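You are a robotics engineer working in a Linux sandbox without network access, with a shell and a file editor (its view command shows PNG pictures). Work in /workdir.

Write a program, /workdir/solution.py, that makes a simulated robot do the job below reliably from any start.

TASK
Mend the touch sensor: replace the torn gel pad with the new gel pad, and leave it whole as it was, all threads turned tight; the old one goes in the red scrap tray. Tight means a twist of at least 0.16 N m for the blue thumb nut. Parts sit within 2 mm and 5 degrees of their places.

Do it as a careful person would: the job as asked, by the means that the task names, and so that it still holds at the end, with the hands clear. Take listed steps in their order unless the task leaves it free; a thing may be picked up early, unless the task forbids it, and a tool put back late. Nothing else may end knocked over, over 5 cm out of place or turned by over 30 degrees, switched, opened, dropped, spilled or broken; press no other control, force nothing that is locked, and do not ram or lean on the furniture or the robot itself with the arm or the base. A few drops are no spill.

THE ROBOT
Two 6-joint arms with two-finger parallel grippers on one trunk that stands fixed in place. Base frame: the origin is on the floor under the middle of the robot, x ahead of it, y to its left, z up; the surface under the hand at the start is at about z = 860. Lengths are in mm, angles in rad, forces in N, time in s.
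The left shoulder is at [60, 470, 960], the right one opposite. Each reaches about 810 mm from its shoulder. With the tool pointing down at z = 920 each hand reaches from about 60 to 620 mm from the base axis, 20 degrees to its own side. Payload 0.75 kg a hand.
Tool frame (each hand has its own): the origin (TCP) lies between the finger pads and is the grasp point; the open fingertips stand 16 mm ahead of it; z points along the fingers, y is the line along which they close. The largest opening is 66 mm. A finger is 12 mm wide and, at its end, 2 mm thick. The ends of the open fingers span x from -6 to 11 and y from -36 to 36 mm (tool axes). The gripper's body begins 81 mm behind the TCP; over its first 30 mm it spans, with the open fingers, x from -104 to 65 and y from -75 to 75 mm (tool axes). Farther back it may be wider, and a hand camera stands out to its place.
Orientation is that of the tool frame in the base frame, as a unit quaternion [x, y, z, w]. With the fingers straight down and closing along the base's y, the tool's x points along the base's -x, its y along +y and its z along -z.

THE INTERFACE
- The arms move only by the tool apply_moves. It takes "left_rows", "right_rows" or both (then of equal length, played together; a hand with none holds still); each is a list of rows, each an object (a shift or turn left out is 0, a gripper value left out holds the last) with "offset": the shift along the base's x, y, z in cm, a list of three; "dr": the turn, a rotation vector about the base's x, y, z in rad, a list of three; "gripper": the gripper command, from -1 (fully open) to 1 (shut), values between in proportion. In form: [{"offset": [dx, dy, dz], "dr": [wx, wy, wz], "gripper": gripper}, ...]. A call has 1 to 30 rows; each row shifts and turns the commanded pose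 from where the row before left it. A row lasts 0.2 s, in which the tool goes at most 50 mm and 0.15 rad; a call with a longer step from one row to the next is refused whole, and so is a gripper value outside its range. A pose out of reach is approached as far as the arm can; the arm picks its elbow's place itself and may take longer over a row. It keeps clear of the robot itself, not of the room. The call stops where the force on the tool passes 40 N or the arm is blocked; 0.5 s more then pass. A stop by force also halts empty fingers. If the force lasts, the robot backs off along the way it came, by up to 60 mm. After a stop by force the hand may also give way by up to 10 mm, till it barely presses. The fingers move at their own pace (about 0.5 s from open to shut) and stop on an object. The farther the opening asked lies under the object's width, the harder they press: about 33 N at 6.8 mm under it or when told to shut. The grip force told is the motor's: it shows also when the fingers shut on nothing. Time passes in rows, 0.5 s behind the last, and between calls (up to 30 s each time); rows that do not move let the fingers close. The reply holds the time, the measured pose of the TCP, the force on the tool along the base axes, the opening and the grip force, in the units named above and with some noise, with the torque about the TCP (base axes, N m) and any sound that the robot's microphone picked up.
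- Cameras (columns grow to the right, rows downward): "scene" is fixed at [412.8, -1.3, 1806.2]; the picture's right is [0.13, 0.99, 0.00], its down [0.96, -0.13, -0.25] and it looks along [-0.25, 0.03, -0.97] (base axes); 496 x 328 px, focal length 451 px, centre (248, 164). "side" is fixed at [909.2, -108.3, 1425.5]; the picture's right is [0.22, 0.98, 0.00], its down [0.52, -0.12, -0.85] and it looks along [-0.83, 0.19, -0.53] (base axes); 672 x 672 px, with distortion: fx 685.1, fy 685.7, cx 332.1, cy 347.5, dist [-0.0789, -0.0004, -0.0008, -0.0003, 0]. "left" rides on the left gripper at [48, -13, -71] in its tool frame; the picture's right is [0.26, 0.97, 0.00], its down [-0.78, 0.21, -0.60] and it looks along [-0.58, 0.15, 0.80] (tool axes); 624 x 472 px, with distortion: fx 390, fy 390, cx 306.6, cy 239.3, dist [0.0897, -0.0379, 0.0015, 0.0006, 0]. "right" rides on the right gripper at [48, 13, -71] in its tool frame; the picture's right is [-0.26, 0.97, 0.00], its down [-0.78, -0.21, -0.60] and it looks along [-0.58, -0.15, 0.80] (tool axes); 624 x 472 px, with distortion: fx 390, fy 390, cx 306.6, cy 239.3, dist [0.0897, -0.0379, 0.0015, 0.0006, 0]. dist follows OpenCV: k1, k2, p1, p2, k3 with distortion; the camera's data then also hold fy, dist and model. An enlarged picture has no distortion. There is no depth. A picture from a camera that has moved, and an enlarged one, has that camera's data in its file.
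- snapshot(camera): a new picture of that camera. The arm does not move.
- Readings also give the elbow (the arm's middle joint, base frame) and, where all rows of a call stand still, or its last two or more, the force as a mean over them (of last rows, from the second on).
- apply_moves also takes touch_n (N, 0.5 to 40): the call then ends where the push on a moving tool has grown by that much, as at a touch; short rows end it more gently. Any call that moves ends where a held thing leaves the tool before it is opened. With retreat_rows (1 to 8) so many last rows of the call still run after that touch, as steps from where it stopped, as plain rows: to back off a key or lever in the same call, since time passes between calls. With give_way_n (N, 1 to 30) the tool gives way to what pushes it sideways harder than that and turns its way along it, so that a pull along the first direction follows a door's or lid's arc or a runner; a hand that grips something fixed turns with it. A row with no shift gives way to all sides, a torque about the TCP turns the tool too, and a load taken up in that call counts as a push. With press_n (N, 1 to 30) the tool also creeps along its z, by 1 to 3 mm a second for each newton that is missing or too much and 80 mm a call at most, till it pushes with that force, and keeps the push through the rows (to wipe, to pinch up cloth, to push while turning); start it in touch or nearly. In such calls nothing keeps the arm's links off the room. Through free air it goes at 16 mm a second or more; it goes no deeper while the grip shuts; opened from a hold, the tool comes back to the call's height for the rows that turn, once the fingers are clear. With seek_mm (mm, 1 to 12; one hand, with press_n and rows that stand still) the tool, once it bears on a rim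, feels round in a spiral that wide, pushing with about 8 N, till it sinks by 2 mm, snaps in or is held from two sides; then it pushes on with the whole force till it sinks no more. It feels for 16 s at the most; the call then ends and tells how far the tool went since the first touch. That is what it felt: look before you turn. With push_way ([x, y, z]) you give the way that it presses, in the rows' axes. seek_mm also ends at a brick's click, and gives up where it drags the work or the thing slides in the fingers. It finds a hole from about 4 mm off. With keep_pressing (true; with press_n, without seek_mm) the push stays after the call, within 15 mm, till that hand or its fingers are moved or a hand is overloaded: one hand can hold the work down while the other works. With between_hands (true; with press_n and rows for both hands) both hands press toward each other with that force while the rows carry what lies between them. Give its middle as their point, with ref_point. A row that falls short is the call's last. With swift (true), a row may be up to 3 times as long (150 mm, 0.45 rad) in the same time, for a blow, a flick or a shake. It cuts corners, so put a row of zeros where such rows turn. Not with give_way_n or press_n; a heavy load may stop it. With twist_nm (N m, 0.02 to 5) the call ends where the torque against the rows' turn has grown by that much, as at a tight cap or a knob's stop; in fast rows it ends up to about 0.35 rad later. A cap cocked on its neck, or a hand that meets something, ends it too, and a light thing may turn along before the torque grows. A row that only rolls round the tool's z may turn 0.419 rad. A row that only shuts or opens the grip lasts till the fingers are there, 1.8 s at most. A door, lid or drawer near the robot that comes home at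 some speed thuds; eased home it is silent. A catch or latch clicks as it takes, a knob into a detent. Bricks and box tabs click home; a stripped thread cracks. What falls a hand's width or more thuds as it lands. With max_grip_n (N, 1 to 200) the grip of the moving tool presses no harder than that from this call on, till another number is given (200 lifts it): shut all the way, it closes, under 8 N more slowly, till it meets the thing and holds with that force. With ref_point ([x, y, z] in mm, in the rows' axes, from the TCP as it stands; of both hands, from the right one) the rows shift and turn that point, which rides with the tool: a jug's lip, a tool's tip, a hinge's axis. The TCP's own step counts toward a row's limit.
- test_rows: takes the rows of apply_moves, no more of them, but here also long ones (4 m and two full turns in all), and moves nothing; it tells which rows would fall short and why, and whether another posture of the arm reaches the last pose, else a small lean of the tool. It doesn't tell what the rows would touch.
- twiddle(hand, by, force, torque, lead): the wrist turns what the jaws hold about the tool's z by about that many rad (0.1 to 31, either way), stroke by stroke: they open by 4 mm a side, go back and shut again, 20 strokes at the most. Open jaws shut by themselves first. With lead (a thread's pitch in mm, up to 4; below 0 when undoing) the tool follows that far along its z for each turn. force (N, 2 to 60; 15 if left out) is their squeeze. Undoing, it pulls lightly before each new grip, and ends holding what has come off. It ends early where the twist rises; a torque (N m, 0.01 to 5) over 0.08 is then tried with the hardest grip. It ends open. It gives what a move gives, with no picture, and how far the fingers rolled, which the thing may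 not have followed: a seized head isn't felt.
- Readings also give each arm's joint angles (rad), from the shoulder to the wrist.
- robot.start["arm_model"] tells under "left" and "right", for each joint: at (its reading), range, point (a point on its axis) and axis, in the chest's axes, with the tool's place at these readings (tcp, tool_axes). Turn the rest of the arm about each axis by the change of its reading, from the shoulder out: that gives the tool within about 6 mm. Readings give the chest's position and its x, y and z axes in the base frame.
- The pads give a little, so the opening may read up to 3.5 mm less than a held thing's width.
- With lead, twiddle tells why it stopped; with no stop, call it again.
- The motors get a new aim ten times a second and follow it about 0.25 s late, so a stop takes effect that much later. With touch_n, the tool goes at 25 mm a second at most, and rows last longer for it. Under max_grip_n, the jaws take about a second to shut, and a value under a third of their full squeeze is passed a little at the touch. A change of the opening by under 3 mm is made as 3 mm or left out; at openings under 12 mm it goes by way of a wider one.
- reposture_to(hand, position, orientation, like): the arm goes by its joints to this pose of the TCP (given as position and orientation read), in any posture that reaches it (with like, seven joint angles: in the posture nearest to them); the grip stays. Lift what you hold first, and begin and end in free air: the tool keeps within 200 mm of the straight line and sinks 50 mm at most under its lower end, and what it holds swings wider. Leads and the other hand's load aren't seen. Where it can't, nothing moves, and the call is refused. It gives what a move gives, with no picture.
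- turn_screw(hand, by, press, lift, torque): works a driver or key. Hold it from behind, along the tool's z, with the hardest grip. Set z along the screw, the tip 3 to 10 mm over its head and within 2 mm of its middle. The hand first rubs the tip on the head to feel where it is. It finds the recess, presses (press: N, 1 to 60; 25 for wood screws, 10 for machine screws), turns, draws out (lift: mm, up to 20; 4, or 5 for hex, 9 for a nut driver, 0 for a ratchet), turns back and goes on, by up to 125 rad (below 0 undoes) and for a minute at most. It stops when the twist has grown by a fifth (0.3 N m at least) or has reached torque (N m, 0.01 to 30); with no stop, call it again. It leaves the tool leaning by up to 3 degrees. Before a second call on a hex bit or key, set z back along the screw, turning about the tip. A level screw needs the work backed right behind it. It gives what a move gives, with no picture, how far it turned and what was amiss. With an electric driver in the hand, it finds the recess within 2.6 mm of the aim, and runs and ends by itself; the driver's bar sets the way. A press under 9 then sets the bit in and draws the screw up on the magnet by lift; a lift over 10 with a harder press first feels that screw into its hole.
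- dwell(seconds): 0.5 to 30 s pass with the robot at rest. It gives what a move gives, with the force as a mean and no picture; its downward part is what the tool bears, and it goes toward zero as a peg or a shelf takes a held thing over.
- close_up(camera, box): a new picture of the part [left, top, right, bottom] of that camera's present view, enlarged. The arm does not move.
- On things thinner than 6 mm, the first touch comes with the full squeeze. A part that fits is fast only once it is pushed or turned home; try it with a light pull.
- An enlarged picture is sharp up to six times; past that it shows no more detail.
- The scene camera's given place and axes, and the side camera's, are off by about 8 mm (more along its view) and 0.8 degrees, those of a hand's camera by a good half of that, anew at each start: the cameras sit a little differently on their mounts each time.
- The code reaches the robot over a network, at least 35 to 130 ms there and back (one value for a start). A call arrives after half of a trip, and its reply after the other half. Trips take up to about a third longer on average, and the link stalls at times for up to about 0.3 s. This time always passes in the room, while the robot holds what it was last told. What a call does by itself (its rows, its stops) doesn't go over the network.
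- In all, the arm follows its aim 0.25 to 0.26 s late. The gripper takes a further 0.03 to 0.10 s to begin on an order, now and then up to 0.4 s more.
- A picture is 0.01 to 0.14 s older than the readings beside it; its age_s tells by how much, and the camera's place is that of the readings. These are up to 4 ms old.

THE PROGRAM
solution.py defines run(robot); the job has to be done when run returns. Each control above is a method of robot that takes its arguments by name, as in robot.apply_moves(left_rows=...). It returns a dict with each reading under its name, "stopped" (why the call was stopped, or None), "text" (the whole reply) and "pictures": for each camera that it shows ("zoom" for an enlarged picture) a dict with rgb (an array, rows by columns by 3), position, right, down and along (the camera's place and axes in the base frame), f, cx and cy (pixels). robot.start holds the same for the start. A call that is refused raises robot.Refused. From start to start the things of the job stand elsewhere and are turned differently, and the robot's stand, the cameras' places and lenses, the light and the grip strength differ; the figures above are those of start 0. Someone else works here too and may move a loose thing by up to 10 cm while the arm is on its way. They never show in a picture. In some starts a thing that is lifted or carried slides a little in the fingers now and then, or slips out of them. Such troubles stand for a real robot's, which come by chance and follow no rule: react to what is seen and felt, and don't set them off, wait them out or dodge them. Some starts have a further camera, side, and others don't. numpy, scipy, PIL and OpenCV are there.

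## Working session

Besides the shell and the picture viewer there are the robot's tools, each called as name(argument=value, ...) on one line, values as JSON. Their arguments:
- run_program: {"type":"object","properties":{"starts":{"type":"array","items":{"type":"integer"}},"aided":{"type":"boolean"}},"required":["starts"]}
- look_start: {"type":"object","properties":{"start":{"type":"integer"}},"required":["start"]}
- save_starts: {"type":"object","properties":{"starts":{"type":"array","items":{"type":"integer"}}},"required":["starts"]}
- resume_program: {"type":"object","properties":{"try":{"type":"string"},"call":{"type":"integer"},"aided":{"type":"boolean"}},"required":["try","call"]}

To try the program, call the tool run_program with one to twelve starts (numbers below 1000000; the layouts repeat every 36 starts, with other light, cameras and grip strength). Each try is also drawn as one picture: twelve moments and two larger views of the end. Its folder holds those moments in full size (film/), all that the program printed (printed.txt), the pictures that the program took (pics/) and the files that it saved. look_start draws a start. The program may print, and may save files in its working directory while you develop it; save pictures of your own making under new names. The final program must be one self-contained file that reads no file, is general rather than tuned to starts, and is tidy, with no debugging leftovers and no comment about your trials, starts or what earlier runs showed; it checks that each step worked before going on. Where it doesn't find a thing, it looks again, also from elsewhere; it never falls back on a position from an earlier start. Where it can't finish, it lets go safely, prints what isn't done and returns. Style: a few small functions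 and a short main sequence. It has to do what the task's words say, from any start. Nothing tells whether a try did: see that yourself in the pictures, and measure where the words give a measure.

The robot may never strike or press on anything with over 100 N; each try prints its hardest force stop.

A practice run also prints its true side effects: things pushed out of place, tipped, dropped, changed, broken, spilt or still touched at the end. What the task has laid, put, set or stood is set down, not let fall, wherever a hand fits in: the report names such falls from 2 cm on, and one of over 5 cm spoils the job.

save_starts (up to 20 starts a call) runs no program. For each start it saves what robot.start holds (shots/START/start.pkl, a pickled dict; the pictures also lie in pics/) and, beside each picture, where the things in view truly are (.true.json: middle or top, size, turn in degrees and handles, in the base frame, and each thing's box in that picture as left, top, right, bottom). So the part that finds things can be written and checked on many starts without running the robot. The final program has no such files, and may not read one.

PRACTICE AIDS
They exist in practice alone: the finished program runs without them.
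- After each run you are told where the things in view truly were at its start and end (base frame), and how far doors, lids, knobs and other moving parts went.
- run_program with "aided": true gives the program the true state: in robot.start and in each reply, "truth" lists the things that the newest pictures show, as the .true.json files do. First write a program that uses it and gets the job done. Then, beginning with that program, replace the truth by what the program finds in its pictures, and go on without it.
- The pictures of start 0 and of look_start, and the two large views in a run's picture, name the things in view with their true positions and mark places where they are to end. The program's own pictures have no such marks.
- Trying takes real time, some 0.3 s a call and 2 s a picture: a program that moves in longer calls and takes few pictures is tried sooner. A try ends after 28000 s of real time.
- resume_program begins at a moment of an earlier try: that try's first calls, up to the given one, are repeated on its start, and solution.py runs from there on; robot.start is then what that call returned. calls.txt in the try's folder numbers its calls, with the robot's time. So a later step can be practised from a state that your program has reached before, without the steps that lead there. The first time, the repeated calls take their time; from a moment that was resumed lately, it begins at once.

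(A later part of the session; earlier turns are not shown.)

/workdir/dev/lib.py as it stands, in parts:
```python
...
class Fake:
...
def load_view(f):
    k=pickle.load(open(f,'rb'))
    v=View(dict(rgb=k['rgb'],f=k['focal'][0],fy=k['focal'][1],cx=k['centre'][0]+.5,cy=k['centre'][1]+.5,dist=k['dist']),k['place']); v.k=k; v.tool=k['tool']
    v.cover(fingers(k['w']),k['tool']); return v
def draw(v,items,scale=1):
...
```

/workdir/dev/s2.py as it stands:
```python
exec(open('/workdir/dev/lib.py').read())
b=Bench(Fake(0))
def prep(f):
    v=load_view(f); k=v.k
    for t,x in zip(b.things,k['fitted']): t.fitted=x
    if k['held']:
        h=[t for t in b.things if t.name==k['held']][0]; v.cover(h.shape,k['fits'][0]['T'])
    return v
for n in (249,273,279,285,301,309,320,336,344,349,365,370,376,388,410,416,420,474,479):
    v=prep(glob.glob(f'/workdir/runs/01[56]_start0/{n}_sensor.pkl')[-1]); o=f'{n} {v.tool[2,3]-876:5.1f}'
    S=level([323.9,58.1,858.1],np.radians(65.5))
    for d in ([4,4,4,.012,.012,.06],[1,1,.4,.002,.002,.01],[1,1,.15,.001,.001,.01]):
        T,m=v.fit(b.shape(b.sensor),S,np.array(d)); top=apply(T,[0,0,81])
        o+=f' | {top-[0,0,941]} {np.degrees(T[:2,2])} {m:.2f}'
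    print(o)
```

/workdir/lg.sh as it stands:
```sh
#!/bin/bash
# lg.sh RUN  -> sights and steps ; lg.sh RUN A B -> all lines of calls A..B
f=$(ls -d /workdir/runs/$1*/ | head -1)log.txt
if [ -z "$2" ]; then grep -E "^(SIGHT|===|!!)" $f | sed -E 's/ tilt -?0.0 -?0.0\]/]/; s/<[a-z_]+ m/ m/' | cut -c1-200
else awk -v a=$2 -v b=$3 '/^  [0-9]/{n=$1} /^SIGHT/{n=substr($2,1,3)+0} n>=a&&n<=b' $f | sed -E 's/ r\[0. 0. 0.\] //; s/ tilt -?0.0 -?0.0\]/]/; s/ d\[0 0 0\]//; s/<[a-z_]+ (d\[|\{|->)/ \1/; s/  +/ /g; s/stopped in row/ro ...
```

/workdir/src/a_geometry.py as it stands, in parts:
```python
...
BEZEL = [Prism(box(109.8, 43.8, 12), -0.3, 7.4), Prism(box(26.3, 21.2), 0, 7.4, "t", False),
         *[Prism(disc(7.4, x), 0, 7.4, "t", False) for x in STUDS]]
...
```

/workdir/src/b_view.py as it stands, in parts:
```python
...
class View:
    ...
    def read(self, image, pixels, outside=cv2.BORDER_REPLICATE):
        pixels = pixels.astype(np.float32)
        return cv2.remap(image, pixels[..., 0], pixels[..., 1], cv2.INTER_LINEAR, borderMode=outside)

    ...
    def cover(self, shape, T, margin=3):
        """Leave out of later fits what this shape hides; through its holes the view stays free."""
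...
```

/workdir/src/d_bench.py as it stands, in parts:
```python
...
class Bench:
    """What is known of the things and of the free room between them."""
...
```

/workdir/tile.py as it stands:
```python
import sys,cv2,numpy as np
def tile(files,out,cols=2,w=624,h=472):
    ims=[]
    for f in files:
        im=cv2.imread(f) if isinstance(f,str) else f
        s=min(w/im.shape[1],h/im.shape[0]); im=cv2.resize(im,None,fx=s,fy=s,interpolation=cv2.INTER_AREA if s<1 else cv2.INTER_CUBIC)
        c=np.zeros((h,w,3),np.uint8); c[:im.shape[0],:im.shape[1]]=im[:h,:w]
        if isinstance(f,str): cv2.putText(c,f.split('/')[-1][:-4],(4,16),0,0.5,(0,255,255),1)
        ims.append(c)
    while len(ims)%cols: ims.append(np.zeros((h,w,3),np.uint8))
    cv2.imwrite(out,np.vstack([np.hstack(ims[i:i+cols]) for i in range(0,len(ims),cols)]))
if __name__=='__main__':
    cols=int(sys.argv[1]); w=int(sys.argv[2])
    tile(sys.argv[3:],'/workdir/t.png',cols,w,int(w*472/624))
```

```bash
cd /workdir; ./lg.sh 017 389 470 210; ls runs/017_start0 | head -80 | tr '\n' ' '
```

```text
 389 t530 l jaws<comes_off<start_nut{'max_grip_n': 200} -> p[336.2 102.7 93.6] z[6.6 0.6] q-2.88 f[ 1.6 -2.6 1.6] tz0.03 w34.8 g0.0 
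=== STEP 10 run the first nut down (call 389)
 390 t531 l move<rise d[ 0. 0. 37.4] -> p[335.9 103.5 120.3] z[5.9 1.8] q-2.89 f[ 0. 0.3 -2.3] tz-0.03 w34.8 g0.1 
 391 t532 l jaws<reach_round -> p[335.2 103.5 122.3] z[5.8 1.7] q-2.90 f[-0.2 0.4 -3.4] tz-0.02 w65.8 g0.0 
 392 t534 l roll<travel d[0. 0. 0.] r[-22.9 -2.8 199.3] -> p[334.7 103.7 132.4] z[5.1 2.5] q0.59 f[-3.6 2.7 -1.7] tz-0.01 w65.8 g0.1 
 393 t535 l move<travel d[-37.5 -29.6 3.2] r[-1. 1.4 -2.7] -> p[297.3 74. 135.5] z[3.7 1.3] q0.64 f[-2.6 5. -2.7] tz-0.05 w65.8 g0.0 
SIGHT 394_sensor look_over<reach_round<run_down m [0.82] [324.9 60.3 -1.2 yaw 67.1] moved [ 4.9 -3.4 -1.9] skew [-3.1 -0.8 -0. ]
 395 t537 l move<travel d[ 10.8 -53.3 -10.5] r[0.8 1.3 1.1] -> p[309.9 20.4 122.2] z[2.7 2. ] q0.68 f[-4.6 8. -2.6] tz0.00 w65.8 g0.1 
 396 t538 l move<travel d[ -1.8 0.3 -17. ] r[0.2 0.4 0.2] -> p[309.2 20.2 110.7] z[2.4 2.2] q0.69 f[ 1.7 -1.8 2.5] tz0.00 w65.8 g0.1 
SIGHT 397_sensor reach_round<run_down<attempt m [0.75] [326.9 62.0 -1.7 yaw 67.2] moved [ 2. 1.6 -0.4] skew [-2.4 0. 0. ]
 398 t539 l jaws<reach_round -> p[308. 19.3 109.7] z[2. 1.9] q0.69 f[0.5 0.2 1.6] tz-0.02 w34.8 g0.1 
 399 t540 l glide<reach_round d[ 1.5 2.1 -13.5] -> p[307.4 20.5 93.2] z[1.9 2.3] q0.69 f[ 1.1 -2.5 1.4] tz0.02 w34.8 g0.1 
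 400 t541 l glide<reach_round d[ 2. 1.3 -5.2] -> p[309.4 21.3 89.5] z[1.8 2.2] q0.69 f[ 1.1 -2.9 1.7] tz0.03 w34.8 g0.1 
 401 t541 l glide<reach_round d[ 0.6 0.7 -4. ] -> p[310. 22. 85.6] z[1.8 2.2] q0.69 f[ 0.7 -2.6 0.9] tz0.03 w34.8 g0.2 
 402 t542 l glide<reach_round d[ 0.1 0.2 -2.9] -> p[310.5 23. 82.3] z[1.9 2.3] q0.69 f[ 1. -3.6 2.7] tz0.03 w34.8 g0.0 
 403 t543 l reach_round<run_down d[0. 0. 2.] -> p[310.5 23.1 81.5] z[1.9 2.3] q0.69 f[ 0.7 -0.6 -0.6] tz0.01 w34.8 g0.1 
 404 t544 l jaws<regrip -> p[310.5 23.2 81.5] z[1.9 2.3] q0.69 f[-0.7 -0.5 -0.5] tz0.02 w34.8 g0.1 
 405 t545 l roll<regrip d[0. 0. 0.9] r[ -7.5 -1.4 125.5] -> p[312.4 25.1 73.9] z[2.2 1.3] q2.87 f[ 4.7 -7.2 0.8] tz0.01 w34.8 g0.1 
 406 t546 l jaws<shut_on<regrip{'max_grip_n': 200} -> p[308.8 23.1 73.6] z[2.3 1.4] q2.87 f[ 2.3 -6.9 -0.8] tz-0.02 w20.0 g33.1 
 407 t553 l roll<stroke d[0. 0. 0.] r[ 19.7 3.5 -328.8] {'twist_nm': 0.08} -> p[304.1 23.5 73.7] z[2.7 1.9] q-2.86 f[-0.6 -2.7 -0.1] tz0.05 w19.8 g32.9 
 408 t554 l jaws<regrip -> p[309.8 26.3 73.9] z[2.6 2. ] q-2.86 f[ 0.7 -2.4 -1.1] tz-0.01 w32.8 g0.2 
 409 t557 l roll<regrip d[0. 0. 5.5] r[-19.6 -3.5 328.5] -> p[310.9 24.1 79.2] z[1.9 1.7] q2.86 f[ 0.4 -3.6 -0.9] tz0.03 w33.0 g0.8 
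 410 t558 l jaws<shut_on<regrip{'max_grip_n': 200} -> p[307.2 21.9 79.3] z[1.9 1.4] q2.86 f[ 2.6 -7.2 -0.4] tz-0.02 w20.8 g33.2 
 411 t564 l roll<stroke d[0. 0. 0.] r[ 19.6 3.5 -328.5] {'twist_nm': 0.08} -> p[304.9 22.6 79.1] z[2.7 1.9] q-2.87 f[-0.1 -5.1 -1.3] tz0.03 w19.8 g32.8 
 412 t565 l jaws<regrip -> p[310.4 25.5 79.2] z[2.6 2. ] q-2.87 f[ 0.9 -3.2 -0.9] tz0.00 w32.8 g0.4 
 413 t569 l roll<regrip d[0. 0. 1.2] r[-19.7 -3.5 328.9] -> p[311.4 23.5 81.3] z[2. 1.4] q2.87 f[ 3.6 -7.3 1.6] tz0.02 w32.8 g0.1 
 414 t570 l jaws<shut_on<regrip{'max_grip_n': 200} -> p[306.7 20.7 81.6] z[2. 1.4] q2.87 f[ 0.2 -3.7 -0.8] tz-0.02 w19.8 g33.0 
 415 t576 l roll<stroke d[0. 0. 0.] r[ 19.7 3.5 -329. ] {'twist_nm': 0.08} -> p[306.7 20.5 81.4] z[3.1 1.7] q-2.86 f[ 3.1 -8.8 0.3] tz0.02 w19.8 g33.1 
 416 t577 l jaws<regrip -> p[311.9 23.7 81.2] z[2.8 1.7] q-2.87 f[ 3.9 -7.3 0.8] tz0.04 w32.8 g0.1 
 417 t580 l roll<regrip d[ 0. 0. -0.8] r[-19.7 -3.5 328.8] -> p[311.8 23.4 80.3] z[1.9 1.7] q2.86 f[ 2.6 -5.3 0.5] tz-0.02 w32.8 g0.4 
 418 t581 l jaws<shut_on<regrip{'max_grip_n': 200} -> p[307.9 21. 80.5] z[2. 1.4] q2.87 f[ 1.8 -8.5 0.6] tz-0.01 w20.0 g32.9 
 419 t587 l roll<stroke d[0. 0. 0.] r[ 19.7 3.5 -328.8] {'twist_nm': 0.08} -> p[305.7 22. 80.5] z[2.9 1.9] q-2.86 f[ 1.5 -5.3 2. ] tz0.03 w19.8 g33.1 
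 420 t588 l jaws<regrip -> p[311.3 23.7 80.3] z[3. 1.6] q-2.87 f[ 4.2 -7.2 1. ] tz0.03 w32.8 g0.0 
 421 t592 l roll<regrip d[ 0. 0. -0.8] r[-19.7 -3.5 328.6] -> p[310.9 24.1 78.6] z[2. 1.4] q2.86 f[ 3.3 -7.9 1.2] tz0.00 w32.8 g0.3 
 422 t592 l jaws<shut_on<regrip{'max_grip_n': 200} -> p[306.4 21.5 78.8] z[2.1 1.3] q2.87 f[-0.3 -3. -0.1] tz-0.07 w20.0 g33.2 
 423 t599 l roll<stroke d[0. 0. 0.] r[ 19.7 3.5 -328.8] {'twist_nm': 0.08} -> p[305.6 21.8 78.3] z[2.7 1.7] q-2.87 f[ 1.5 -6. 0.4] tz0.02 w19.8 g33.3 
 424 t600 l jaws<run_down -> p[311.4 23.9 78.7] z[2.8 1.5] q-2.87 f[ 3.4 -6.7 0.3] tz0.05 w34.8 g0.1 
=== STEP 11 tighten the second nut (call 424)
 425 t601 l move<rise d[ 0. 0. 52.3] -> p[312. 22.9 132.3] z[2.9 1.2] q-2.88 f[-1.2 1.9 -2.6] tz0.00 w34.8 g0.0 
 426 t602 l jaws<reach_round -> p[312.8 23.9 132.7] z[3. 1.5] q-2.88 f[ 0.3 0.9 -3. ] tz-0.01 w65.8 g0.1 
 427 t604 l roll<travel d[0. 0. 0.] r[-12. -2.2 200.5] -> p[311.3 23.7 141.5] z[2. 2.5] q0.61 f[-1.9 3.4 -0.7] tz0.00 w65.8 g0.1 
 428 t606 l move<travel d[-7.4 48. -8.2] r[-1.3 -0.2 3.2] -> p[305.1 69.6 125.3] z[1.4 1.9] q0.64 f[ 3.1 -7.3 1.6] tz0.02 w65.8 g0.0 
SIGHT 429_sensor look_over<reach_round<run_down m [0.83] [322.5 60.7 -2.0 yaw 65.2] moved [-4.4 -1.2 -0.3] skew [-3.6 -0.7 -0. ]
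 430 t607 l move<travel d[35.5 30.2 -0.3] r[ 0.9 -0.9 -2. ] -> p[341.5 100.3 125.7] z[2.3 2.6] q0.53 f[ 5.3 -6.5 1.6] tz0.02 w65.8 g0.1 
 431 t608 l move<travel d[ -0.9 -0.5 -21.3] r[ 0.2 -0.1 -0.7] -> p[340.5 101.8 105.8] z[2.5 2.3] q0.52 f[ 3.8 -5.8 1. ] tz0.03 w65.8 g0.1 
SIGHT 432_sensor reach_round<run_down<tighten m [0.8] [319.7 62.8 -0.8 yaw 65.0] moved [-2.8 2.1 1.2] skew [-4.1 -0.8 0. ]
 433 t609 l jaws<reach_round -> p[340.9 102.1 105.9] z[2.7 2.5] q0.52 f[ 2.4 -3.2 -1. ] tz0.03 w34.8 g0.0 
 434 t610 l glide<reach_round d[ -2.1 -0.2 -11.1] -> p[338.6 101.5 97.1] z[2.9 2.3] q0.52 f[ 3.3 -4.8 0.7] tz0.00 w34.8 g0.0 
 435 t611 l glide<reach_round d[-0.5 0.2 -6.7] -> p[337.7 102.5 90. ] z[2.8 2.4] q0.52 f[ 3.2 -3.7 1.4] tz0.03 w34.8 g0.0 
 436 t612 l glide<reach_round d[ 0.1 -0.5 -4. ] -> p[337.8 102.6 88.2] z[3. 2.3] q0.52 f[ 3. -3.3 1.1] tz-0.04 w34.8 g0.0 
 437 t612 l glide<reach_round d[ 0.1 -0.6 -4. ] -> p[338. 101.1 86.8] z[3.1 1.9] q0.52 f[ 1.6 -3.6 1.9] tz0.03 w34.8 g0.0 
 438 t613 l glide<reach_round d[-0.1 0.5 -3.2] -> p[337.4 102. 83.2] z[3. 2.] q0.52 f[ 2.3 -3.2 1.3] tz0.02 w34.8 g0.1 
 439 t614 l reach_round<run_down d[0. 0. 2.] -> p[337.3 102.2 82.8] z[3.1 2.1] q0.52 f[ 0.8 -2.2 0.6] tz0.00 w34.8 g0.0 
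 440 t615 l jaws<regrip -> p[337.3 102.2 82.8] z[3.1 2.1] q0.52 f[ 1.6 -2.6 0.6] tz0.02 w34.8 g0.2 
 441 t616 l roll<regrip d[0. 0. 0.6] r[-10.6 -0.8 134.6] -> p[337.5 101.6 78.4] z[3.3 0.7] q2.87 f[ 1.6 -3.9 0. ] tz0.00 w34.8 g0.1 
 442 t617 l jaws<shut_on<regrip{'max_grip_n': 200} -> p[338.3 102.2 78.6] z[3.5 0.9] q2.88 f[ 4. -5.4 -0.4] tz0.01 w21.2 g33.0 
 443 t621 l roll<stroke d[0. 0. 0.] r[ 25.9 1.9 -328.9] {'twist_nm': 0.08} -> p[336.5 104.1 77.9] z[3.8 1.5] q-2.86 f[ 1.5 -0.8 -0.1] tz0.08 w21.2 g32.8 
 444 t622 l jaws<regrip -> p[336.7 102.7 78. ] z[4. 1.2] q-2.87 f[ 2.2 -5. -0.3] tz-0.05 w33.2 g0.1 
 445 t626 l roll<regrip d[0. 0. 3.3] r[-25.9 -1.9 328.4] -> p[337.9 101.7 81.1] z[3.6 0.9] q2.86 f[ 3.5 -4.1 1.3] tz0.02 w33.2 g0.1 
 446 t627 l jaws<shut_on<regrip{'max_grip_n': 200} -> p[337.7 101.6 81.1] z[3.5 0.7] q2.86 f[ 2.9 -3.6 -0.2] tz-0.02 w20.5 g32.9 
 447 t630 l roll<stroke d[0. 0. 0.] r[ 25.9 1.9 -328. ] {'twist_nm': 0.08} -> p[340.9 102.9 80.9] z[4.4 1.1] q-2.85 f[ 6.2 -5.8 -0.4] tz0.02 w20.0 g33.3 
 448 t631 l jaws<regrip -> p[338.7 101.7 81.3] z[4.3 1. ] q-2.87 f[ 4.2 -4.8 0.5] tz-0.03 w33.0 g0.0 
 449 t635 l roll<regrip d[0. 0. 0.4] r[-25.9 -1.9 328.2] -> p[337.3 101.8 81.6] z[3.4 0.7] q2.86 f[ 4.4 -6.2 0.9] tz0.01 w33.0 g0.0 
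 450 t636 l jaws<shut_on<regrip{'max_grip_n': 200} -> p[338.4 102.7 81.5] z[3.6 0.7] q2.87 f[ 3.2 -3.6 -0.4] tz0.00 w19.8 g32.8 
 451 t641 l roll<stroke d[0. 0. 0.] r[ 25.9 1.9 -328.4] {'twist_nm': 0.08} -> p[340.2 103.6 81.2] z[4.3 1.1] q-2.86 f[ 5.9 -6.1 0.9] tz0.05 w19.8 g32.9 
 452 t642 l jaws<regrip -> p[338.3 102.3 81.2] z[4.2 1.1] q-2.87 f[ 2.9 -3.4 -1.4] tz0.01 w32.8 g0.0 
 453 t646 l roll<regrip d[ 0. 0. -0.2] r[-25.9 -1.9 328.3] -> p[337.7 101.6 82.7] z[3.6 0.8] q2.86 f[ 3.9 -5.1 1.3] tz-0.01 w32.8 g0.2 
 454 t646 l jaws<shut_on<regrip{'max_grip_n': 200} -> p[339. 102.3 82.6] z[3.6 0.8] q2.88 f[ 2.8 -3.4 -0.3] tz-0.01 w20.0 g32.8 
 455 t650 l roll<stroke d[0. 0. 0.] r[ 25.9 1.9 -328.8] {'twist_nm': 0.08} -> p[342.5 102.8 82. ] z[4.7 0.9] q-2.87 f[ 6.1 -4.2 -0.3] tz-0.01 w19.8 g32.9 
 456 t651 l jaws<regrip -> p[338.3 101.4 82.4] z[4.2 0.9] q-2.88 f[ 4. -6.4 -0.1] tz0.00 w32.8 g0.1 
 457 t655 l roll<regrip d[ 0. 0. -1.7] r[-25.9 -1.9 328.8] -> p[337.6 101.9 81. ] z[3.6 0.9] q2.87 f[ 3.5 -5.5 -0.2] tz0.02 w32.8 g0.0 
 458 t656 l jaws<shut_on<regrip{'max_grip_n': 200} -> p[339.9 103.8 80.7] z[3.5 0.9] q2.87 f[ 2.9 -3.3 0.1] tz0.04 w20.2 g32.8 
 459 t660 l roll<stroke d[0. 0. 0.] r[ 25.9 1.9 -328.6] {'twist_nm': 0.08} -> p[343.6 104.9 80.4] z[4.6 1.3] q-2.86 f[ 5.6 -2.8 -0.9] tz0.03 w20.0 g32.9 
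 460 t660 l jaws<regrip -> p[337.9 101.7 80.1] z[4.3 1.2] q-2.87 f[ 5.1 -4.5 -0.1] tz-0.01 w33.0 g0.3 
 461 t664 l roll<regrip d[ 0. 0. -0.7] r[-25.9 -1.9 328.2] -> p[337.1 102.5 79. ] z[3.4 0.6] q2.85 f[ 3.1 -4.4 -0.1] tz-0.02 w33.0 g0.0 
 462 t665 l jaws<shut_on<regrip{'max_grip_n': 200} -> p[340.2 105. 79.3] z[3.5 0.7] q2.86 f[ 3.3 -3.8 0.2] tz-0.01 w19.8 g33.0 
 463 t669 l roll<stroke d[0. 0. 0.] r[ 25.8 1.9 -327.8] {'twist_nm': 0.08} -> p[343.4 105. 78.9] z[4.8 1.2] q-2.86 f[ 7.8 -7.1 0. ] tz0.01 w19.8 g33.2 
 464 t670 l jaws<regrip -> p[337.7 102. 79.1] z[4.1 0.9] q-2.87 f[ 2.5 -4.2 -0.4] tz-0.05 w32.8 g0.3 
 465 t674 l roll<regrip d[ 0. 0. -0.7] r[-25.9 -1.9 328.3] -> p[338.1 100.7 80.3] z[3.8 0.6] q2.87 f[ 3.9 -4.4 -0.3] tz0.03 w32.8 g0.1 
 466 t674 l jaws<shut_on<regrip{'max_grip_n': 200} -> p[341.4 103.8 79.9] z[3.7 0.6] q2.88 f[ 6.1 -6.2 -0.7] tz0.00 w19.8 g32.8 
 467 t677 l roll<stroke d[0. 0. 0.] r[ 25.9 1.9 -328.8] {'twist_nm': 0.08} -> p[338.9 109.1 80.7] z[2.6 3.1] q0.31 f[ 0.1 2.8 -0.2] tz-0.03 w19.8 g33.3 row 8 the torque grew by the amount asked; the commanded p
!! Trouble: the left hand row 8 the torque grew by the amount asked; the commanded pose is now the measured one
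 469 t679 l jaws<recover<attempt{'max_grip_n': 200} -> p[338.9 109.4 80.4] z[2.6 3.1] q0.32 f[ 1.3 -2.2 0.8] tz0.00 w32.8 g0.0 
 470 t680 l move<rise d[ 0. 0. 50.6] -> p[339.7 108.4 122.6] z[2.1 4. ] q0.31 f[ 0.8 1. -3. ] tz-0.03 w32.8 g0.1 
254_bezel.jpg 254_bezel.pkl 258_bezel.jpg 258_bezel.pkl 269_sensor.jpg 269_sensor.pkl 273_sensor.jpg 273_sensor.pkl 278_sensor.jpg 278_sensor.pkl 291_sensor.jpg 291_sensor.pkl 295_sensor.jpg 295_sensor.pkl 302_sensor.jpg 302_sensor.pkl 313_seat_bezel.jpg 313_sensor.jpg 313_sensor.pkl 317_nut.jpg 317_nut.pkl 321_nut.jpg 321_nut.pkl 333_sensor.jpg 333_sensor.pkl 336_sensor.jpg 336_sensor.pkl 339_sensor.jpg 339_sensor.pkl 353_nut.jpg 353_nut.pkl 357_nut.jpg 357_nut.pkl 368_sensor.jpg 368_sensor.pkl 370_sensor.jpg 370_sensor.pkl 375_sensor.jpg 375_sensor.pkl 394_sensor.jpg 394_sensor.pkl 397_sensor.jpg 397_sensor.pkl 429_sensor.jpg 429_sensor.pkl 432_sensor.jpg 432_sensor.pkl 475_sensor.jpg 475_sensor.pkl 478_sensor.jpg 478_sensor.pkl 497_sensor.jpg 497_sensor.pkl 500_sensor.jpg 500_sensor.pkl 520_sensor.jpg 520_sensor.pkl 523_sensor.jpg 523_sensor.pkl 541_sensor.jpg 541_sensor.pkl 544_sensor.jpg 544_sensor.pkl 563_sensor.jpg 563_sensor.pkl 565_sensor.jpg 565_sensor.pkl 568_sensor.jpg 568_sensor.pkl 596_sensor.jpg 596_sensor.pkl 599_sensor.jpg 599_sensor.pkl calls.txt ck10.pkl ck11.pkl ck7.pkl ck8.pkl ck9.pkl ck99.pkl 
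```

```bash
cd /workdir; ./lg.sh 017 535 570 260; tail -5 runs/017_start0/calls.txt | cut -c1-300
```

```text
 535 t744 l move<rise d[ 0. 0. 56.] -> p[344. 107.3 121.8] z[3.4 3.9] q2.75 f[-0.3 0. -2.1] tz-0.01 w32.8 g0.0 
 537 t746 r jaws<recover<attempt{'max_grip_n': 200} -> p[ 261.5 -469. 263.3] z[1.6 4.2] q-0.04 f[-0.1 0.7 0.8] tz0.01 w65.8 g0.1 
 538 t747 l jaws<reach_round -> p[343.8 106.8 122.6] z[3.4 3.7] q2.75 f[ 1.2 -0.8 -1.6] tz0.03 w65.8 g0.1 
 539 t748 l roll<travel d[0. 0. 0.] r[ 8.1 6.1 -125.1] -> p[341.9 107. 131.7] z[1.9 3.6] q0.55 f[-3.9 4.9 -2.1] tz-0.05 w65.8 g0.1 
 540 t750 l move<travel d[-40.9 -27.9 2.3] r[-0.3 -0.7 -4.1] -> p[301.3 77.8 131. ] z[2.8 3.3] q0.59 f[ 3.2 -4.4 2.5] tz0.03 w65.8 g0.0 
SIGHT 541_sensor look_over<reach_round<run_down m [0.83] [326.1 65.5 -1.9 yaw 64.1] moved [ 2.6 -2.5 -0.9] skew [-3.6 -1. -0. ]
 542 t751 l move<travel d[43.6 26.4 -6. ] r[-0.3 0.5 0.7] -> p[347.5 106. 130.8] z[2.6 2.6] q0.48 f[-0.9 1.5 0.6] tz0.02 w65.8 g0.1 
 543 t752 l move<travel d[ -2.6 -1.8 -31.7] r[ 0.5 0.3 -0.3] -> p[346.3 103.7 101. ] z[2.4 2.4] q0.48 f[ 0.2 -0.7 2.5] tz-0.03 w65.8 g0.1 
SIGHT 544_sensor reach_round<run_down<tighten m [0.74] [323.5 68.3 -1.1 yaw 63.5] moved [-2.6 2.8 0.8] skew [-4. -1.2 -0. ]
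 545 t753 l jaws<reach_round -> p[345.2 104.5 97.7] z[2. 3.] q0.48 f[-1. 1.8 -0.4] tz-0.01 w34.8 g0.1 
 546 t754 l glide<reach_round d[-1.8 1.6 -9.9] -> p[343.9 105.4 88.8] z[1.9 3. ] q0.49 f[ 1.8 -1.8 1.7] tz-0.01 w34.8 g0.1 
 547 t755 l glide<reach_round d[-0.9 1. -5.4] -> p[342.9 106.2 83.6] z[2. 3.1] q0.49 f[ 2.3 -1. 2. ] tz0.01 w34.8 g0.0 
 548 t756 l glide<reach_round d[-0.2 0.4 -4. ] -> p[341.5 106.3 79.8] z[2. 3.1] q0.49 f[ 1.7 -1.8 1.7] tz-0.02 w34.8 g0.1 
 549 t757 l glide<reach_round d[ 0.8 0.4 -1.9] -> p[341.8 106.1 77.4] z[2. 2.9] q0.49 f[ 1.4 -1.8 1.7] tz-0.03 w34.8 g0.1 
 550 t757 l glide<reach_round d[0.6 0.5 0. ] -> p[341.3 106.6 76.5] z[1.9 3. ] q0.49 f[ 2. -2.3 1.8] tz0.01 w34.8 g0.1 
 551 t758 l glide<reach_round d[1. 0.2 0. ] -> p[341.3 106.6 76.4] z[1.9 3. ] q0.49 f[ 1.5 -1.6 1.4] tz0.02 w34.8 g0.0 
 552 t759 l glide<reach_round d[1. 0.2 0. ] -> p[341.5 106.8 76.3] z[1.9 3. ] q0.49 f[-1.5 1.2 1.7] tz-0.01 w34.8 g0.0 
 553 t760 l glide<reach_round d[0.8 0. 0. ] -> p[342.8 107.3 76.4] z[1.9 3. ] q0.49 f[-2.7 2.8 -0.4] tz-0.02 w34.8 g0.1 
 554 t760 l reach_round<run_down d[0. 0. 2.] -> p[343.1 107.5 76.4] z[1.9 3. ] q0.49 f[-0.9 1.7 -1. ] tz0.00 w34.8 g0.1 
 555 t761 l jaws<regrip -> p[343.1 107.5 76.4] z[1.9 3. ] q0.49 f[-1.2 1. -1.1] tz0.03 w34.8 g0.1 
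 556 t764 l roll<regrip d[0. 0. 1.1] r[ -8.9 -5.4 136.5] -> p[346. 108.2 72.7] z[3.6 3.1] q2.89 f[ 2.3 -3.2 -0.9] tz0.02 w31.8 g0.1 
 557 t764 l jaws<shut_on<regrip{'max_grip_n': 200} -> p[343.5 106.8 72.7] z[3.5 3. ] q2.89 f[ 3.7 -4. -0.3] tz-0.03 w20.5 g33.0 
 558 t766 l roll<stroke d[0. 0. 0.] r[ 21.6 13.1 -329.6] {'twist_nm': 0.08} -> p[343.4 105.5 72.2] z[3.2 2.4] q2.46 f[ 1.5 -2.4 1.9] tz-0.09 w19.8 g33.7 row 3 the torque grew by the amount asked; the commanded pose is now the measured one
!! Trouble: the left hand row 3 the torque grew by the amount asked; the commanded pose is now the measured one
!! Not done: tighten the second nut
=== END (call 558)
 559 t767 l move<rise d[ 0. 0. 58.8] -> p[340.6 106.4 111.8] z[2. 4.7] q2.47 f[ -2.1 3.1 -17.2] tz-0.04 w20.0 g32.4 
 560 t768 l jaws<reach_round<EXTRA -> p[342.1 104.2 123.5] z[2.5 3.7] q2.47 f[-0.7 -0.1 -2.9] tz0.01 w66.0 g0.0 
 561 t770 l roll<travel d[0. 0. 0.] r[ 6.2 4.6 -109.5] -> p[342.3 104.9 128.6] z[1.5 3. ] q0.55 f[-1. 2.4 -0.9] tz0.02 w66.0 g0.1 
 562 t771 l move<travel d[-41.2 -25.4 5.3] r[ 0.3 -1. -4.5] -> p[302.6 79.1 129.7] z[2.2 3.5] q0.57 f[ 1.8 -4.6 -0.9] tz-0.02 w66.0 g0.0 
SIGHT 563_sensor look_over<reach_round<EXTRA m [0.49, 0.88] [332.0 106.6 -1.8 yaw 62.4] moved [ 8.5 38.3 -0.7] skew [-3.6 -0.3 0. ]
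 564 t773 l move<travel d[ 7.2 39.1 3.5] r[-1.1 -0.5 -0.6] -> p[309.8 117.1 135.9] z[2.9 2.4] q0.52 f[ 3.4 -6.2 1.5] tz0.03 w66.0 g0.0 
SIGHT 565_sensor look_over<reach_round<EXTRA m [0.95] [330.3 107.4 -2.2 yaw 62.4] moved [-1.7 0.8 -0.4] skew [-3.7 -0.4 0. ]
 566 t774 l move<travel d[ 0.5 -47.7 -10.9] r[ 0. 0. -0.6] -> p[311. 72.4 129.3] z[3.3 1.5] q0.55 f[-3.6 6.1 -2.1] tz-0.03 w66.0 g0.1 
 567 t775 l move<travel d[ -0.7 -3. -29.6] r[0.7 0.3 0.2] -> p[310.5 68.2 105.8] z[3.4 1.9] q0.56 f[0.8 0.6 2.4] tz0.00 w66.0 g0.0 
SIGHT 568_sensor reach_round<EXTRA<run m [0.8] [332.2 106.9 -2.0 yaw 62.2] moved [ 1.9 -0.5 0.2] skew [-3.5 -0.2 0. ]
 569 t776 l jaws<reach_round<EXTRA -> p[310.5 68.1 105.4] z[3.4 1.9] q0.56 f[ 0.5 -0.7 2.4] tz0.01 w35.0 g0.0 
 570 t778 l glide<reach_round<EXTRA d[ 1.2 0.6 -13.8] -> p[310.6 68.3 91.8] z[3.4 1.9] q0.56 f[ 0.5 -0.6 2.2] tz0.00 w35.0 g0.1 
622 820.5 s apply_moves
623 821.9 s apply_moves
624 823.2 s apply_moves
625 824.4 s apply_moves
626 828.1 s apply_moves
```

```bash
cd /workdir; ./lg.sh 017 249 313 200; python3 tile.py 2 620 runs/017_start0/{269,273,278,302}_sensor.jpg; cat dev/lib.py dev/s3.py
```

```text
 250 t354 l move<rise d[ 0. 0. 45.] -> p[324.5 58.6 128.9] z[2.8 3.9] q-0.97 f[ 1.7 -0.6 -2.7] tz0.01 w65.8 g0.1 
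 251 t355 l jaws<reach_round -> p[324.5 58.5 129.2] z[2.8 3.9] q-0.97 f[ 1. -1.5 -2.4] tz0.00 w65.8 g0.0 
 252 t357 l roll<travel d[0. 0. 0.] r[-10.6 -4. 147.5] -> p[324.3 56.5 132.6] z[2.9 3.2] q1.60 f[ 2.4 -3.7 0.9] tz0.01 w65.8 g0.2 
 253 t359 l move<travel d[72.7 79.6 1. ] r[-1.1 -0.9 14.7] -> p[398.2 135.6 134.2] z[3.2 3. ] q1.65 f[ 4.3 -5.6 1.3] tz-0.02 w65.8 g0.1 
SIGHT 254_bezel look_over<reach_round<take m [0.94] [413.1 152.8 -2.6 yaw 138.9] moved [-0.7 -1.9 -1.2] skew [-4.7 -0.4 0. ]
 255 t360 l roll<travel d[0. 0. 0.] r[ 7.5 2.6 -93.1] -> p[398.2 135.5 134.4] z[3.2 2.9] q0.03 f[ 2.8 -3.9 -0.3] tz0.00 w65.8 g0.1 
 256 t361 l move<travel d[14.9 17.3 -9.4] r[0.6 0.1 3.9] -> p[413.3 153.6 128.7] z[3.2 3.6] q0.04 f[ 4.1 -4.1 1.3] tz-0.01 w65.8 g0.1 
 257 t363 l move<travel d[ -0.2 -0.8 -109.9] r[0.2 0.3 0.5] -> p[412.5 154.4 28.1] z[3.8 3. ] q0.08 f[ 0.3 -0.1 1.8] tz0.02 w65.8 g0.0 
SIGHT 258_bezel reach_round<take<fetch m [0.82] [414.7 153.3 -1.4 yaw 137.9] moved [1.6 0.6 1.2] skew [-4.6 -0.6 -0. ]
 259 t364 l jaws<reach_round -> p[412.5 155. 26.2] z[3.8 3.2] q0.08 f[-2.2 1.1 0.8] tz-0.03 w56.8 g0.1 
 260 t365 l glide<reach_round d[ 1.6 -1.2 -12.5] -> p[414.4 153.3 14.3] z[3.8 3.2] q0.09 f[1. 0.7 2.7] tz0.02 w56.8 g0.1 
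 261 t366 l glide<reach_round d[ 0.2 0. -6.6] -> p[414.5 153.1 8.1] z[3.8 3.2] q0.09 f[ 0.8 -0.9 2.7] tz0.05 w56.8 g0.1 
 262 t366 l glide<reach_round d[ 0.2 0.2 -4. ] -> p[414.2 153. 4.4] z[3.8 3.2] q0.09 f[ 0.6 -0.1 1.6] tz0.01 w56.8 g0.1 
 263 t367 l glide<reach_round d[ 0.4 0.2 -3.3] -> p[414.9 152.7 1. ] z[3.8 3.2] q0.09 f[ 0.5 -1.6 1.5] tz-0.03 w56.8 g0.1 
 264 t368 l reach_round<take d[0. 0. 2.] -> p[414.8 152.8 0.8] z[3.8 3.2] q0.09 f[ 0.7 -0.7 0.7] tz0.00 w56.8 g0.0 
 265 t369 l jaws<shut_on<lift{'max_grip_n': 200} -> p[414.9 152.9 0.7] z[3.8 3.2] q0.09 f[ 2.3 -1.7 4.1] tz0.01 w43.2 g33.2 
 266 t372 l lift<take d[ 0. 0. 35.] -> p[411.1 156.3 19.7] z[2.4 4.6] q0.08 f[-0.8 -1.4 -4.4] tz-0.05 w43.2 g33.5 
 267 t374 l move<rise d[ 0. 0. 111.3] -> p[413.7 153.2 131. ] z[2.4 4.6] q0.05 f[ 0.3 -0.6 -3.2] tz-0.01 w43.2 g32.2 
 268 t375 l move<travel d[-98. -52.9 2.1] r[-2.3 -2.1 16.4] -> p[318.4 99.9 140.4] z[4.1 3.4] q0.57 f[ 4.1 -6.1 0.3] tz-0.02 w43.2 g33.0 
SIGHT 269_sensor look_over<offer<fit m [0.82, 0.92] [322.9 59.5 -1.5 yaw 65.7] moved [-1. 1.4 0.3] skew [-3.8 -0.2 0. ] grip [ 1.7 -0.2 17.3] tilt [-0.6 1. ]
 270 t377 l roll<travel d[0. 0. 0.] r[ 8.6 2.8 -88.3] -> p[318.4 99.6 140.5] z[4.5 3.6] q-0.96 f[ 2.2 -4.8 -0.5] tz0.00 w43.2 g33.2 
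 271 t378 l move<travel d[ 3.8 -41.4 -15.5] r[-2.3 0.8 -0.9] -> p[320.8 61.3 131.4] z[4.1 0.9] q-0.96 f[-3.8 5.4 -2.8] tz0.01 w43.2 g32.9 
 272 t379 l move<travel d[ 1.4 -3.1 -22.6] r[0.3 0.3 0.6] -> p[323.9 55.7 112.9] z[4.3 0.6] q-0.95 f[-0.3 0.2 1.8] tz-0.01 w43.2 g33.4 
SIGHT 273_sensor offer<fit<attempt m [0.83, 0.94] [324.5 57.6 -3.2 yaw 65.7] moved [ 1.6 -1.9 -1.6] skew [-3.8 -0.3 0. ] grip [ 2.6 -0.1 17.7] tilt [0.7 0.3]
 274 t380 l offer<fit d[0. 0. 0.] r[2.2 0.7 0.5] -> p[323.4 57.8 108.2] z[3.2 2.9] q-0.94 f[-3.2 5.6 -3.1] tz-0.04 w43.2 g33.3 
 275 t381 l glide<offer d[ 0. -2. -6.9] -> p[322.7 55.1 104.5] z[3.1 3. ] q-0.93 f[0. 1.3 0.3] tz-0.01 w43.2 g32.8 
 276 t382 l glide<offer d[ 0.5 -0.1 -5. ] -> p[323.3 53.8 100.4] z[3.3 2.7] q-0.93 f[ 0.4 -0.5 1.2] tz-0.03 w43.2 g33.1 
 277 t382 l glide<offer d[ 0.1 0.8 -4. ] -> p[323. 54.9 94.9] z[3.1 2.9] q-0.93 f[ 1.7 -2.5 0.7] tz0.01 w43.2 g33.0 
SIGHT 278_sensor offer<fit<attempt m [0.82, 0.96] [324.2 57.1 -3.2 yaw 65.5] moved [-0.3 -0.5 0. ] skew [-3.8 -0.2 0. ] grip [ 2.2 -0.1 17.7] tilt [0.3 0.4]
 279 t383 l offer<fit d[0. 0. 0.] r[-0.6 -0.6 -0.4] -> p[324.2 55.2 89.5] z[3.6 3.1] q-0.93 f[ 3.1 -3.9 0.3] tz0.02 w43.2 g32.8 
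 280 t384 l glide<offer d[-0.7 -0.2 -4. ] -> p[324.1 54.5 87. ] z[3.8 2.8] q-0.93 f[ 2.1 -3.6 0.7] tz0.02 w43.2 g32.7 
 281 t385 l glide<offer d[-0.6 0.3 -4. ] -> p[323.7 55.4 81.8] z[3.7 2.7] q-0.93 f[ 2.8 -3.7 3.1] tz-0.01 w43.2 g33.2 
 282 t386 l glide<offer d[-0.3 -0.3 0. ] -> p[323.7 55.3 81.7] z[3.7 2.7] q-0.93 f[ 2.1 -3.3 2. ] tz-0.05 w43.2 g32.6 
 283 t387 l touch_down<fit d[ 0. 0. -35.2]{'touch_n': 5} -> p[323.5 54.9 81.3] z[3.8 2.4] q-0.93 f[-0.7 2.1 -0.8] tz0.00 w43.2 g33.6 row 3 the force on the tool changed by as much as was asked; the co
 284 t404 l fit<attempt d[0. 0. 0.]{'press_n': 8, 'seek_mm': 4} -> p[323.6 59.7 66. ] z[3.3 2. ] q-0.94 f[ 1.2 -3. 4.3] tz0.01 w43.2 g32.5 the left tool went since the first touch: [0.2, 4.5, -15.2] |
!! Trouble: the left hand row 1 it sank and bears again, or is held from two sides; the commanded pose is now the measured one
 286 t406 l move<rise d[ 0. 0. 64.9] -> p[324.1 58.1 119.8] z[2.7 3.2] q-0.95 f[-0.3 0.2 -4. ] tz-0.01 w43.2 g32.9 
 288 t408 r jaws<recover<attempt{'max_grip_n': 200} -> p[ 261.6 -468.9 263.2] z[1.5 4.2] q-0.04 f[-0.1 -0.2 0.3] tz0.01 w65.8 g0.0 
 289 t409 l roll<travel d[0. 0. 0.] r[-5. -3. 85.3] -> p[324.9 60. 127.6] z[3.5 4. ] q0.54 f[-1.5 2.8 -2.4] tz-0.01 w43.2 g32.6 
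 290 t411 l move<travel d[-9. 39.3 4.2] r[-1.8 0.2 3.8] -> p[315.1 98.4 128.1] z[3. 2.9] q0.57 f[ 3.3 -5.7 0.9] tz-0.04 w43.2 g32.7 
SIGHT 291_sensor look_over<offer<fit m [0.79, 0.9] [322.7 60.2 -1.6 yaw 66.0] moved [-1.5 3.2 1.5] skew [-3.7 -0.3 0. ] grip [ 3.1 -0.1 17. ] tilt [0.4 1.2]
 292 t412 l roll<travel d[0. 0. 0.] r[ 4.6 0.6 -88.4] -> p[314.8 97. 129.5] z[2.6 1.2] q-0.97 f[ 1.8 -2. -2.1] tz-0.03 w43.2 g32.4 
 293 t414 l move<travel d[ 6.4 -39.6 -4.5] r[ 1. -1.5 -0.8] -> p[319.9 60.1 131. ] z[4.5 1.3] q-0.95 f[-3.4 5.6 -3.3] tz-0.01 w43.2 g32.3 
 294 t414 l move<travel d[ 1.3 -2.7 -22.7] r[0.8 0.2 0.5] -> p[322.8 57.4 113.2] z[4.5 1.6] q-0.93 f[ 0.5 -1.2 1.6] tz0.01 w43.2 g32.6 
SIGHT 295_sensor offer<fit<attempt m [0.82, 0.9] [324.3 58.1 -2.9 yaw 66.1] moved [ 1.6 -2.2 -1.3] skew [-3.7 -0.3 0. ] grip [ 2.7 -0.1 17.5] tilt [0.6 0. ]
 296 t415 l offer<fit d[0. 0. 0.] r[1.1 1.3 0.1] -> p[321.4 57.6 108.4] z[3.2 3.2] q-0.94 f[-3.4 5.7 -3.4] tz0.02 w43.2 g32.6 
 297 t416 l glide<offer d[ 1.3 -1.5 -6.9] -> p[322. 56.4 104.1] z[3.1 3.6] q-0.94 f[-1.4 3.2 -1.1] tz-0.01 w43.2 g32.4 
 298 t417 l glide<offer d[ 0.8 -0.7 -4.8] -> p[323.8 54.2 101.3] z[3.3 3.1] q-0.94 f[ 0. -0.7 1.1] tz0.02 w43.2 g32.3 
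 299 t418 l glide<offer d[-0.4 0.8 -4. ] -> p[324.2 54.3 96.8] z[3.4 3. ] q-0.94 f[ 0.9 -1.8 1.2] tz0.01 w43.2 g32.7 
 300 t418 l glide<offer d[-0.7 0.8 -2.3] -> p[323.7 54.6 93.5] z[3.3 3.1] q-0.94 f[ 1.1 -0.9 1.2] tz0.00 w43.2 g32.8 
 301 t419 l glide<offer d[-0.3 0.6 0. ] -> p[323.3 55.3 92.5] z[3.3 3.3] q-0.94 f[ 0.7 -2.2 0.7] tz0.01 w43.2 g32.5 
SIGHT 302_sensor offer<fit<attempt m [0.82, 0.97] [324.0 58.1 -3.2 yaw 66.0] moved [-0.3 -0. -0.3] skew [-4. -0.3 0. ] grip [ 3. -0.1 17.4] tilt [0.6 0.4]
 303 t420 l offer<fit d[0. 0. 0.] r[-0.5 -0.4 0.2] -> p[323.1 55.4 87.2] z[3.3 3.1] q-0.93 f[ 1.5 -4.3 0.4] tz0.00 w43.2 g33.0 
 304 t421 l glide<offer d[-0.2 -0.2 -4. ] -> p[323.4 55.5 85. ] z[3.3 3.1] q-0.93 f[ 1.7 -4.9 0.3] tz0.00 w43.2 g32.7 
 305 t422 l glide<offer d[-0.4 -0.2 -3.4] -> p[323.2 55.4 82.4] z[3.4 3. ] q-0.93 f[ 2.4 -3.3 1.1] tz-0.01 w43.2 g32.5 
 306 t423 l touch_down<fit d[ 0. 0. -36.3]{'touch_n': 5} -> p[323.5 55.2 81.1] z[3.4 2.7] q-0.93 f[-1.1 0.4 -1.2] tz-0.02 w43.2 g33.1 row 3 the force on the tool changed by as much as was asked; the c
 307 t424 l touch_down<fit d[ 0. 0. -35.]{'touch_n': 5} -> p[323.2 55.6 81.1] z[3.4 2.7] q-0.93 f[-1.5 2.6 -1.9] tz-0.02 w43.2 g32.9 row 3 the force on the tool changed by as much as was asked; the co
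 308 t441 l fit<attempt d[0. 0. 0.]{'press_n': 8, 'seek_mm': 4} -> p[323.6 60. 65.7] z[3.2 2.6] q-0.94 f[ 0. -0.8 9.7] tz0.03 w43.2 g32.4 the left tool went since the first touch: [0.6, 4.4, -15.2]
 309 t442 l touch_down<fit d[ 0. 0. -19.6]{'touch_n': 5} -> p[323.5 60. 65.8] z[3.3 2.5] q-0.94 f[-1.6 3.1 1.1] tz-0.01 w43.0 g32.5 row 3 the force on the tool changed by as much as was asked; the com
 310 t443 l jaws<let_go -> p[323.4 59.8 65.9] z[3.2 2.5] q-0.94 f[-2.4 2.6 -1.5] tz0.02 w56.0 g0.1 
 311 t445 l let_go<fit d[ 0. 0. 35.] -> p[323.1 60.8 89.8] z[2.6 3.6] q-0.95 f[-0.5 -0.2 -2.7] tz0.01 w56.0 g0.1 
 312 t446 l jaws<let_go -> p[323.1 60.8 90.2] z[2.6 3.6] q-0.95 f[-0.3 -1.1 -2.3] tz0.04 w66.0 g0.1 
SIGHT 313_sensor fit<attempt<run m [0.78] [322.8 60.2 -1.9 yaw 66.3] moved [-1.2 2.1 1.4] skew [-4.5 0.5 0. ]
SIGHT 313_seat bezel m 0.85 off [0.9 0.1 0.5] tilt [ 0.5 -1.1]
=== STEP 8 put the first nut on (call 313)
import sys,pickle,glob,json,time; sys.path.insert(0,'/workdir')
for _f in sorted(glob.glob('/workdir/src/*.py')): exec(compile(open(_f).read(),_f,'exec'))
from tile import tile
np.set_printoptions(precision=1,suppress=True,linewidth=220)
def truth_of(i):
    th={}
    for f in glob.glob(f'/workdir/shots/{i}/pics/*.true.json'):
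        for t in json.load(open(f))['things']: th.setdefault(t['name'],t)
    return th
class Fake:
    def __init__(s,i): s.start=pickle.load(open(f'/workdir/shots/{i}/start.pkl','rb'))
def load_view(f):
    k=pickle.load(open(f,'rb'))
    v=View(dict(rgb=k['rgb'],f=k['focal'][0],fy=k['focal'][1],cx=k['centre'][0]+.5,cy=k['centre'][1]+.5,dist=k['dist']),k['place']); v.k=k; v.tool=k['tool']
    v.cover(fingers(k['w']),k['tool']); return v
def draw(v,items,scale=1):
    im=cv2.resize(v.rgb[:,:,::-1],None,fx=scale,fy=scale,interpolation=cv2.INTER_CUBIC)
    for shape,T in items:
        pts,pix,n,seen=v.outline(shape,T,1.0); pix,n=pix[seen],n[seen]
        if not len(pix): continue
        off,st=v.edge_near(pix,n,2)
        for (u,w),g in zip((pix+.5)*scale,(abs(off)<1)&(st>.054)): cv2.circle(im,(int(u),int(w)),1,(0,255,255) if g else (0,0,255),-1)
    return im
exec(open('/workdir/dev/s2.py').read().split('for n in')[0])
rng=np.random.default_rng(0)
cfgs=[([4,4,4,.012,.012,.06],(12,8,5,3,2)),([4,4,4,.012,.012,.06],(5,3,2)),([1.5,1.5,.7,.003,.003,.02],(5,3,2)),([1.5,1.5,.4,.002,.002,.02],(5,3,2))]
for ns in ((273,301,336,365),(279,309,344,370),(285,320,349,376),(232,),(237,),(243,),(410,),(416,),(420,),(474,),(479,)):
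    res=[[] for c in cfgs]
    for n in ns:
        v=prep(glob.glob(f'/workdir/runs/01[56]_start0/{n}_sensor.pkl')[-1]); sh=b.shape(b.sensor)
        for k in range(3 if len(ns)>1 else 6):
            S=level([324.3,57.8,858.1],np.radians(65.5)); e=rng.normal(size=6)*[1.5,1.5,.8,.007,.007,.005]
            S=shifted(raised(S,81),e)@level([0,0,-81]); starts=v.search(sh,[S],spread(6,1.5))+[S]
            for r,(d,sp) in zip(res,cfgs):
                T,m=max([v.fit(sh,s,np.array(d),sp) for s in starts],key=lambda f:f[1]); r.append([*apply(T,[0,0,81])-[0,0,941],m*10])
    print(ns[0],*[f'| {np.mean(r,0)} sd{np.std(r,0)[:2]}' for r in res])
```

View /workdir/t.png

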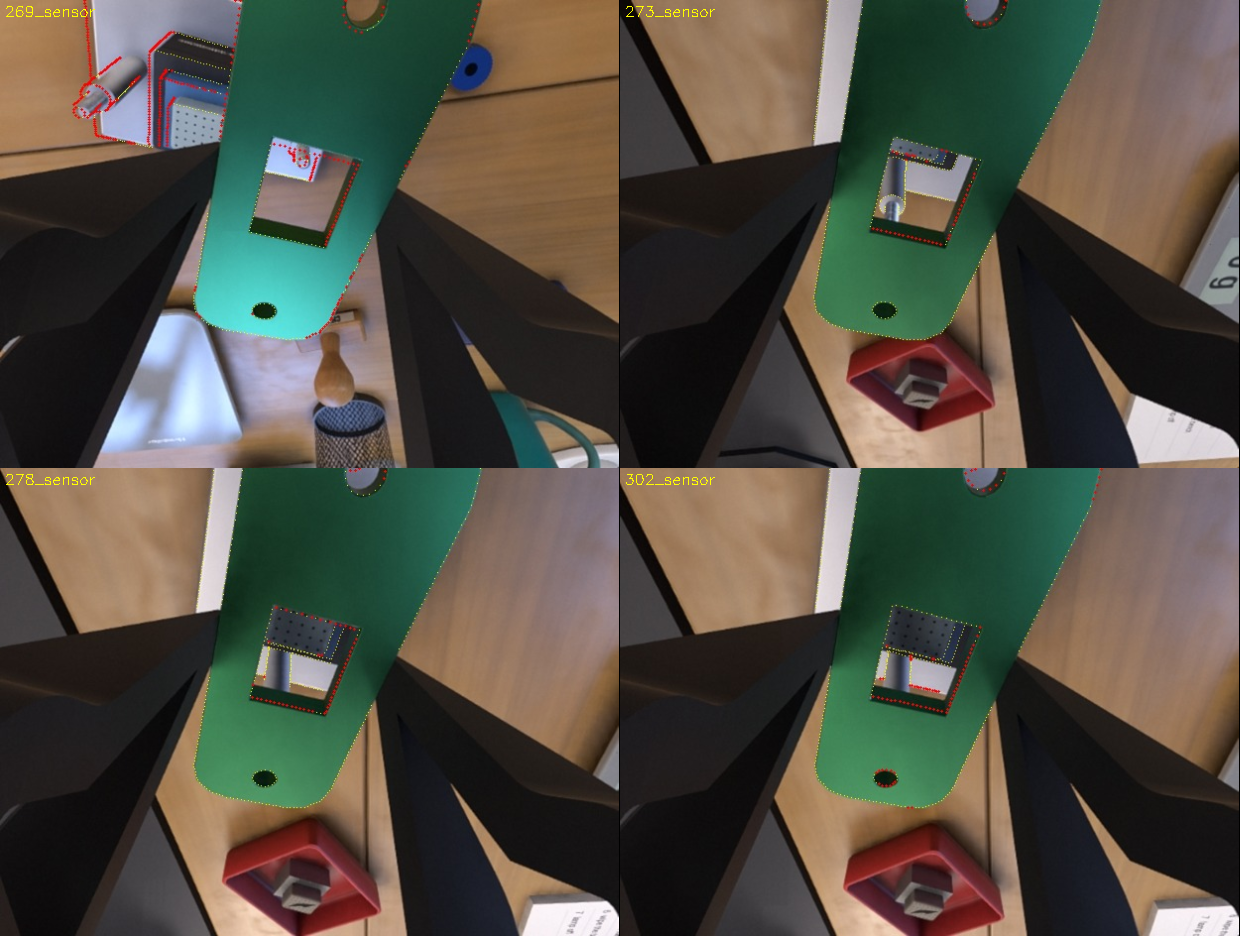

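```bash
cd /workdir; cat dev/s2.py | head -20; cat > dev/s4.py <<'E'
exec(open('/workdir/dev/lib.py').read())
v=load_view('/workdir/runs/017_start0/273_sensor.pkl'); f=v.k['fits']
b=Bench(Fake(0))
for t,x in zip(b.things,v.k['fitted']): t.fitted=x
v.rgb=np.clip(255*(v.rgb/255.)**.6,0,255).astype(np.uint8)
im=draw(v,[(BEZEL,f[0]['T'])],4)
v.cover(BEZEL,f[0]['T']); 
a=im[0:240,1300:1700]; c=im[520:1040,960:1520]; d=im[1120:1420,760:1360]
out=np.zeros((830,1200,3),np.uint8); out[:240,:400]=a; out[:520,600:1160]=c; out[530:830,:600]=d
cv2.imwrite('t.png',out)
E
python3 dev/s4.py
```

```text
exec(open('/workdir/dev/lib.py').read())
b=Bench(Fake(0))
def prep(f):
    v=load_view(f); k=v.k
    for t,x in zip(b.things,k['fitted']): t.fitted=x
    if k['held']:
        h=[t for t in b.things if t.name==k['held']][0]; v.cover(h.shape,k['fits'][0]['T'])
    return v
for n in (249,273,279,285,301,309,320,336,344,349,365,370,376,388,410,416,420,474,479):
    v=prep(glob.glob(f'/workdir/runs/01[56]_start0/{n}_sensor.pkl')[-1]); o=f'{n} {v.tool[2,3]-876:5.1f}'
    S=level([323.9,58.1,858.1],np.radians(65.5))
    for d in ([4,4,4,.012,.012,.06],[1,1,.4,.002,.002,.01],[1,1,.15,.001,.001,.01]):
        T,m=v.fit(b.shape(b.sensor),S,np.array(d)); top=apply(T,[0,0,81])
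        o+=f' | {top-[0,0,941]} {np.degrees(T[:2,2])} {m:.2f}'
    print(o)
```

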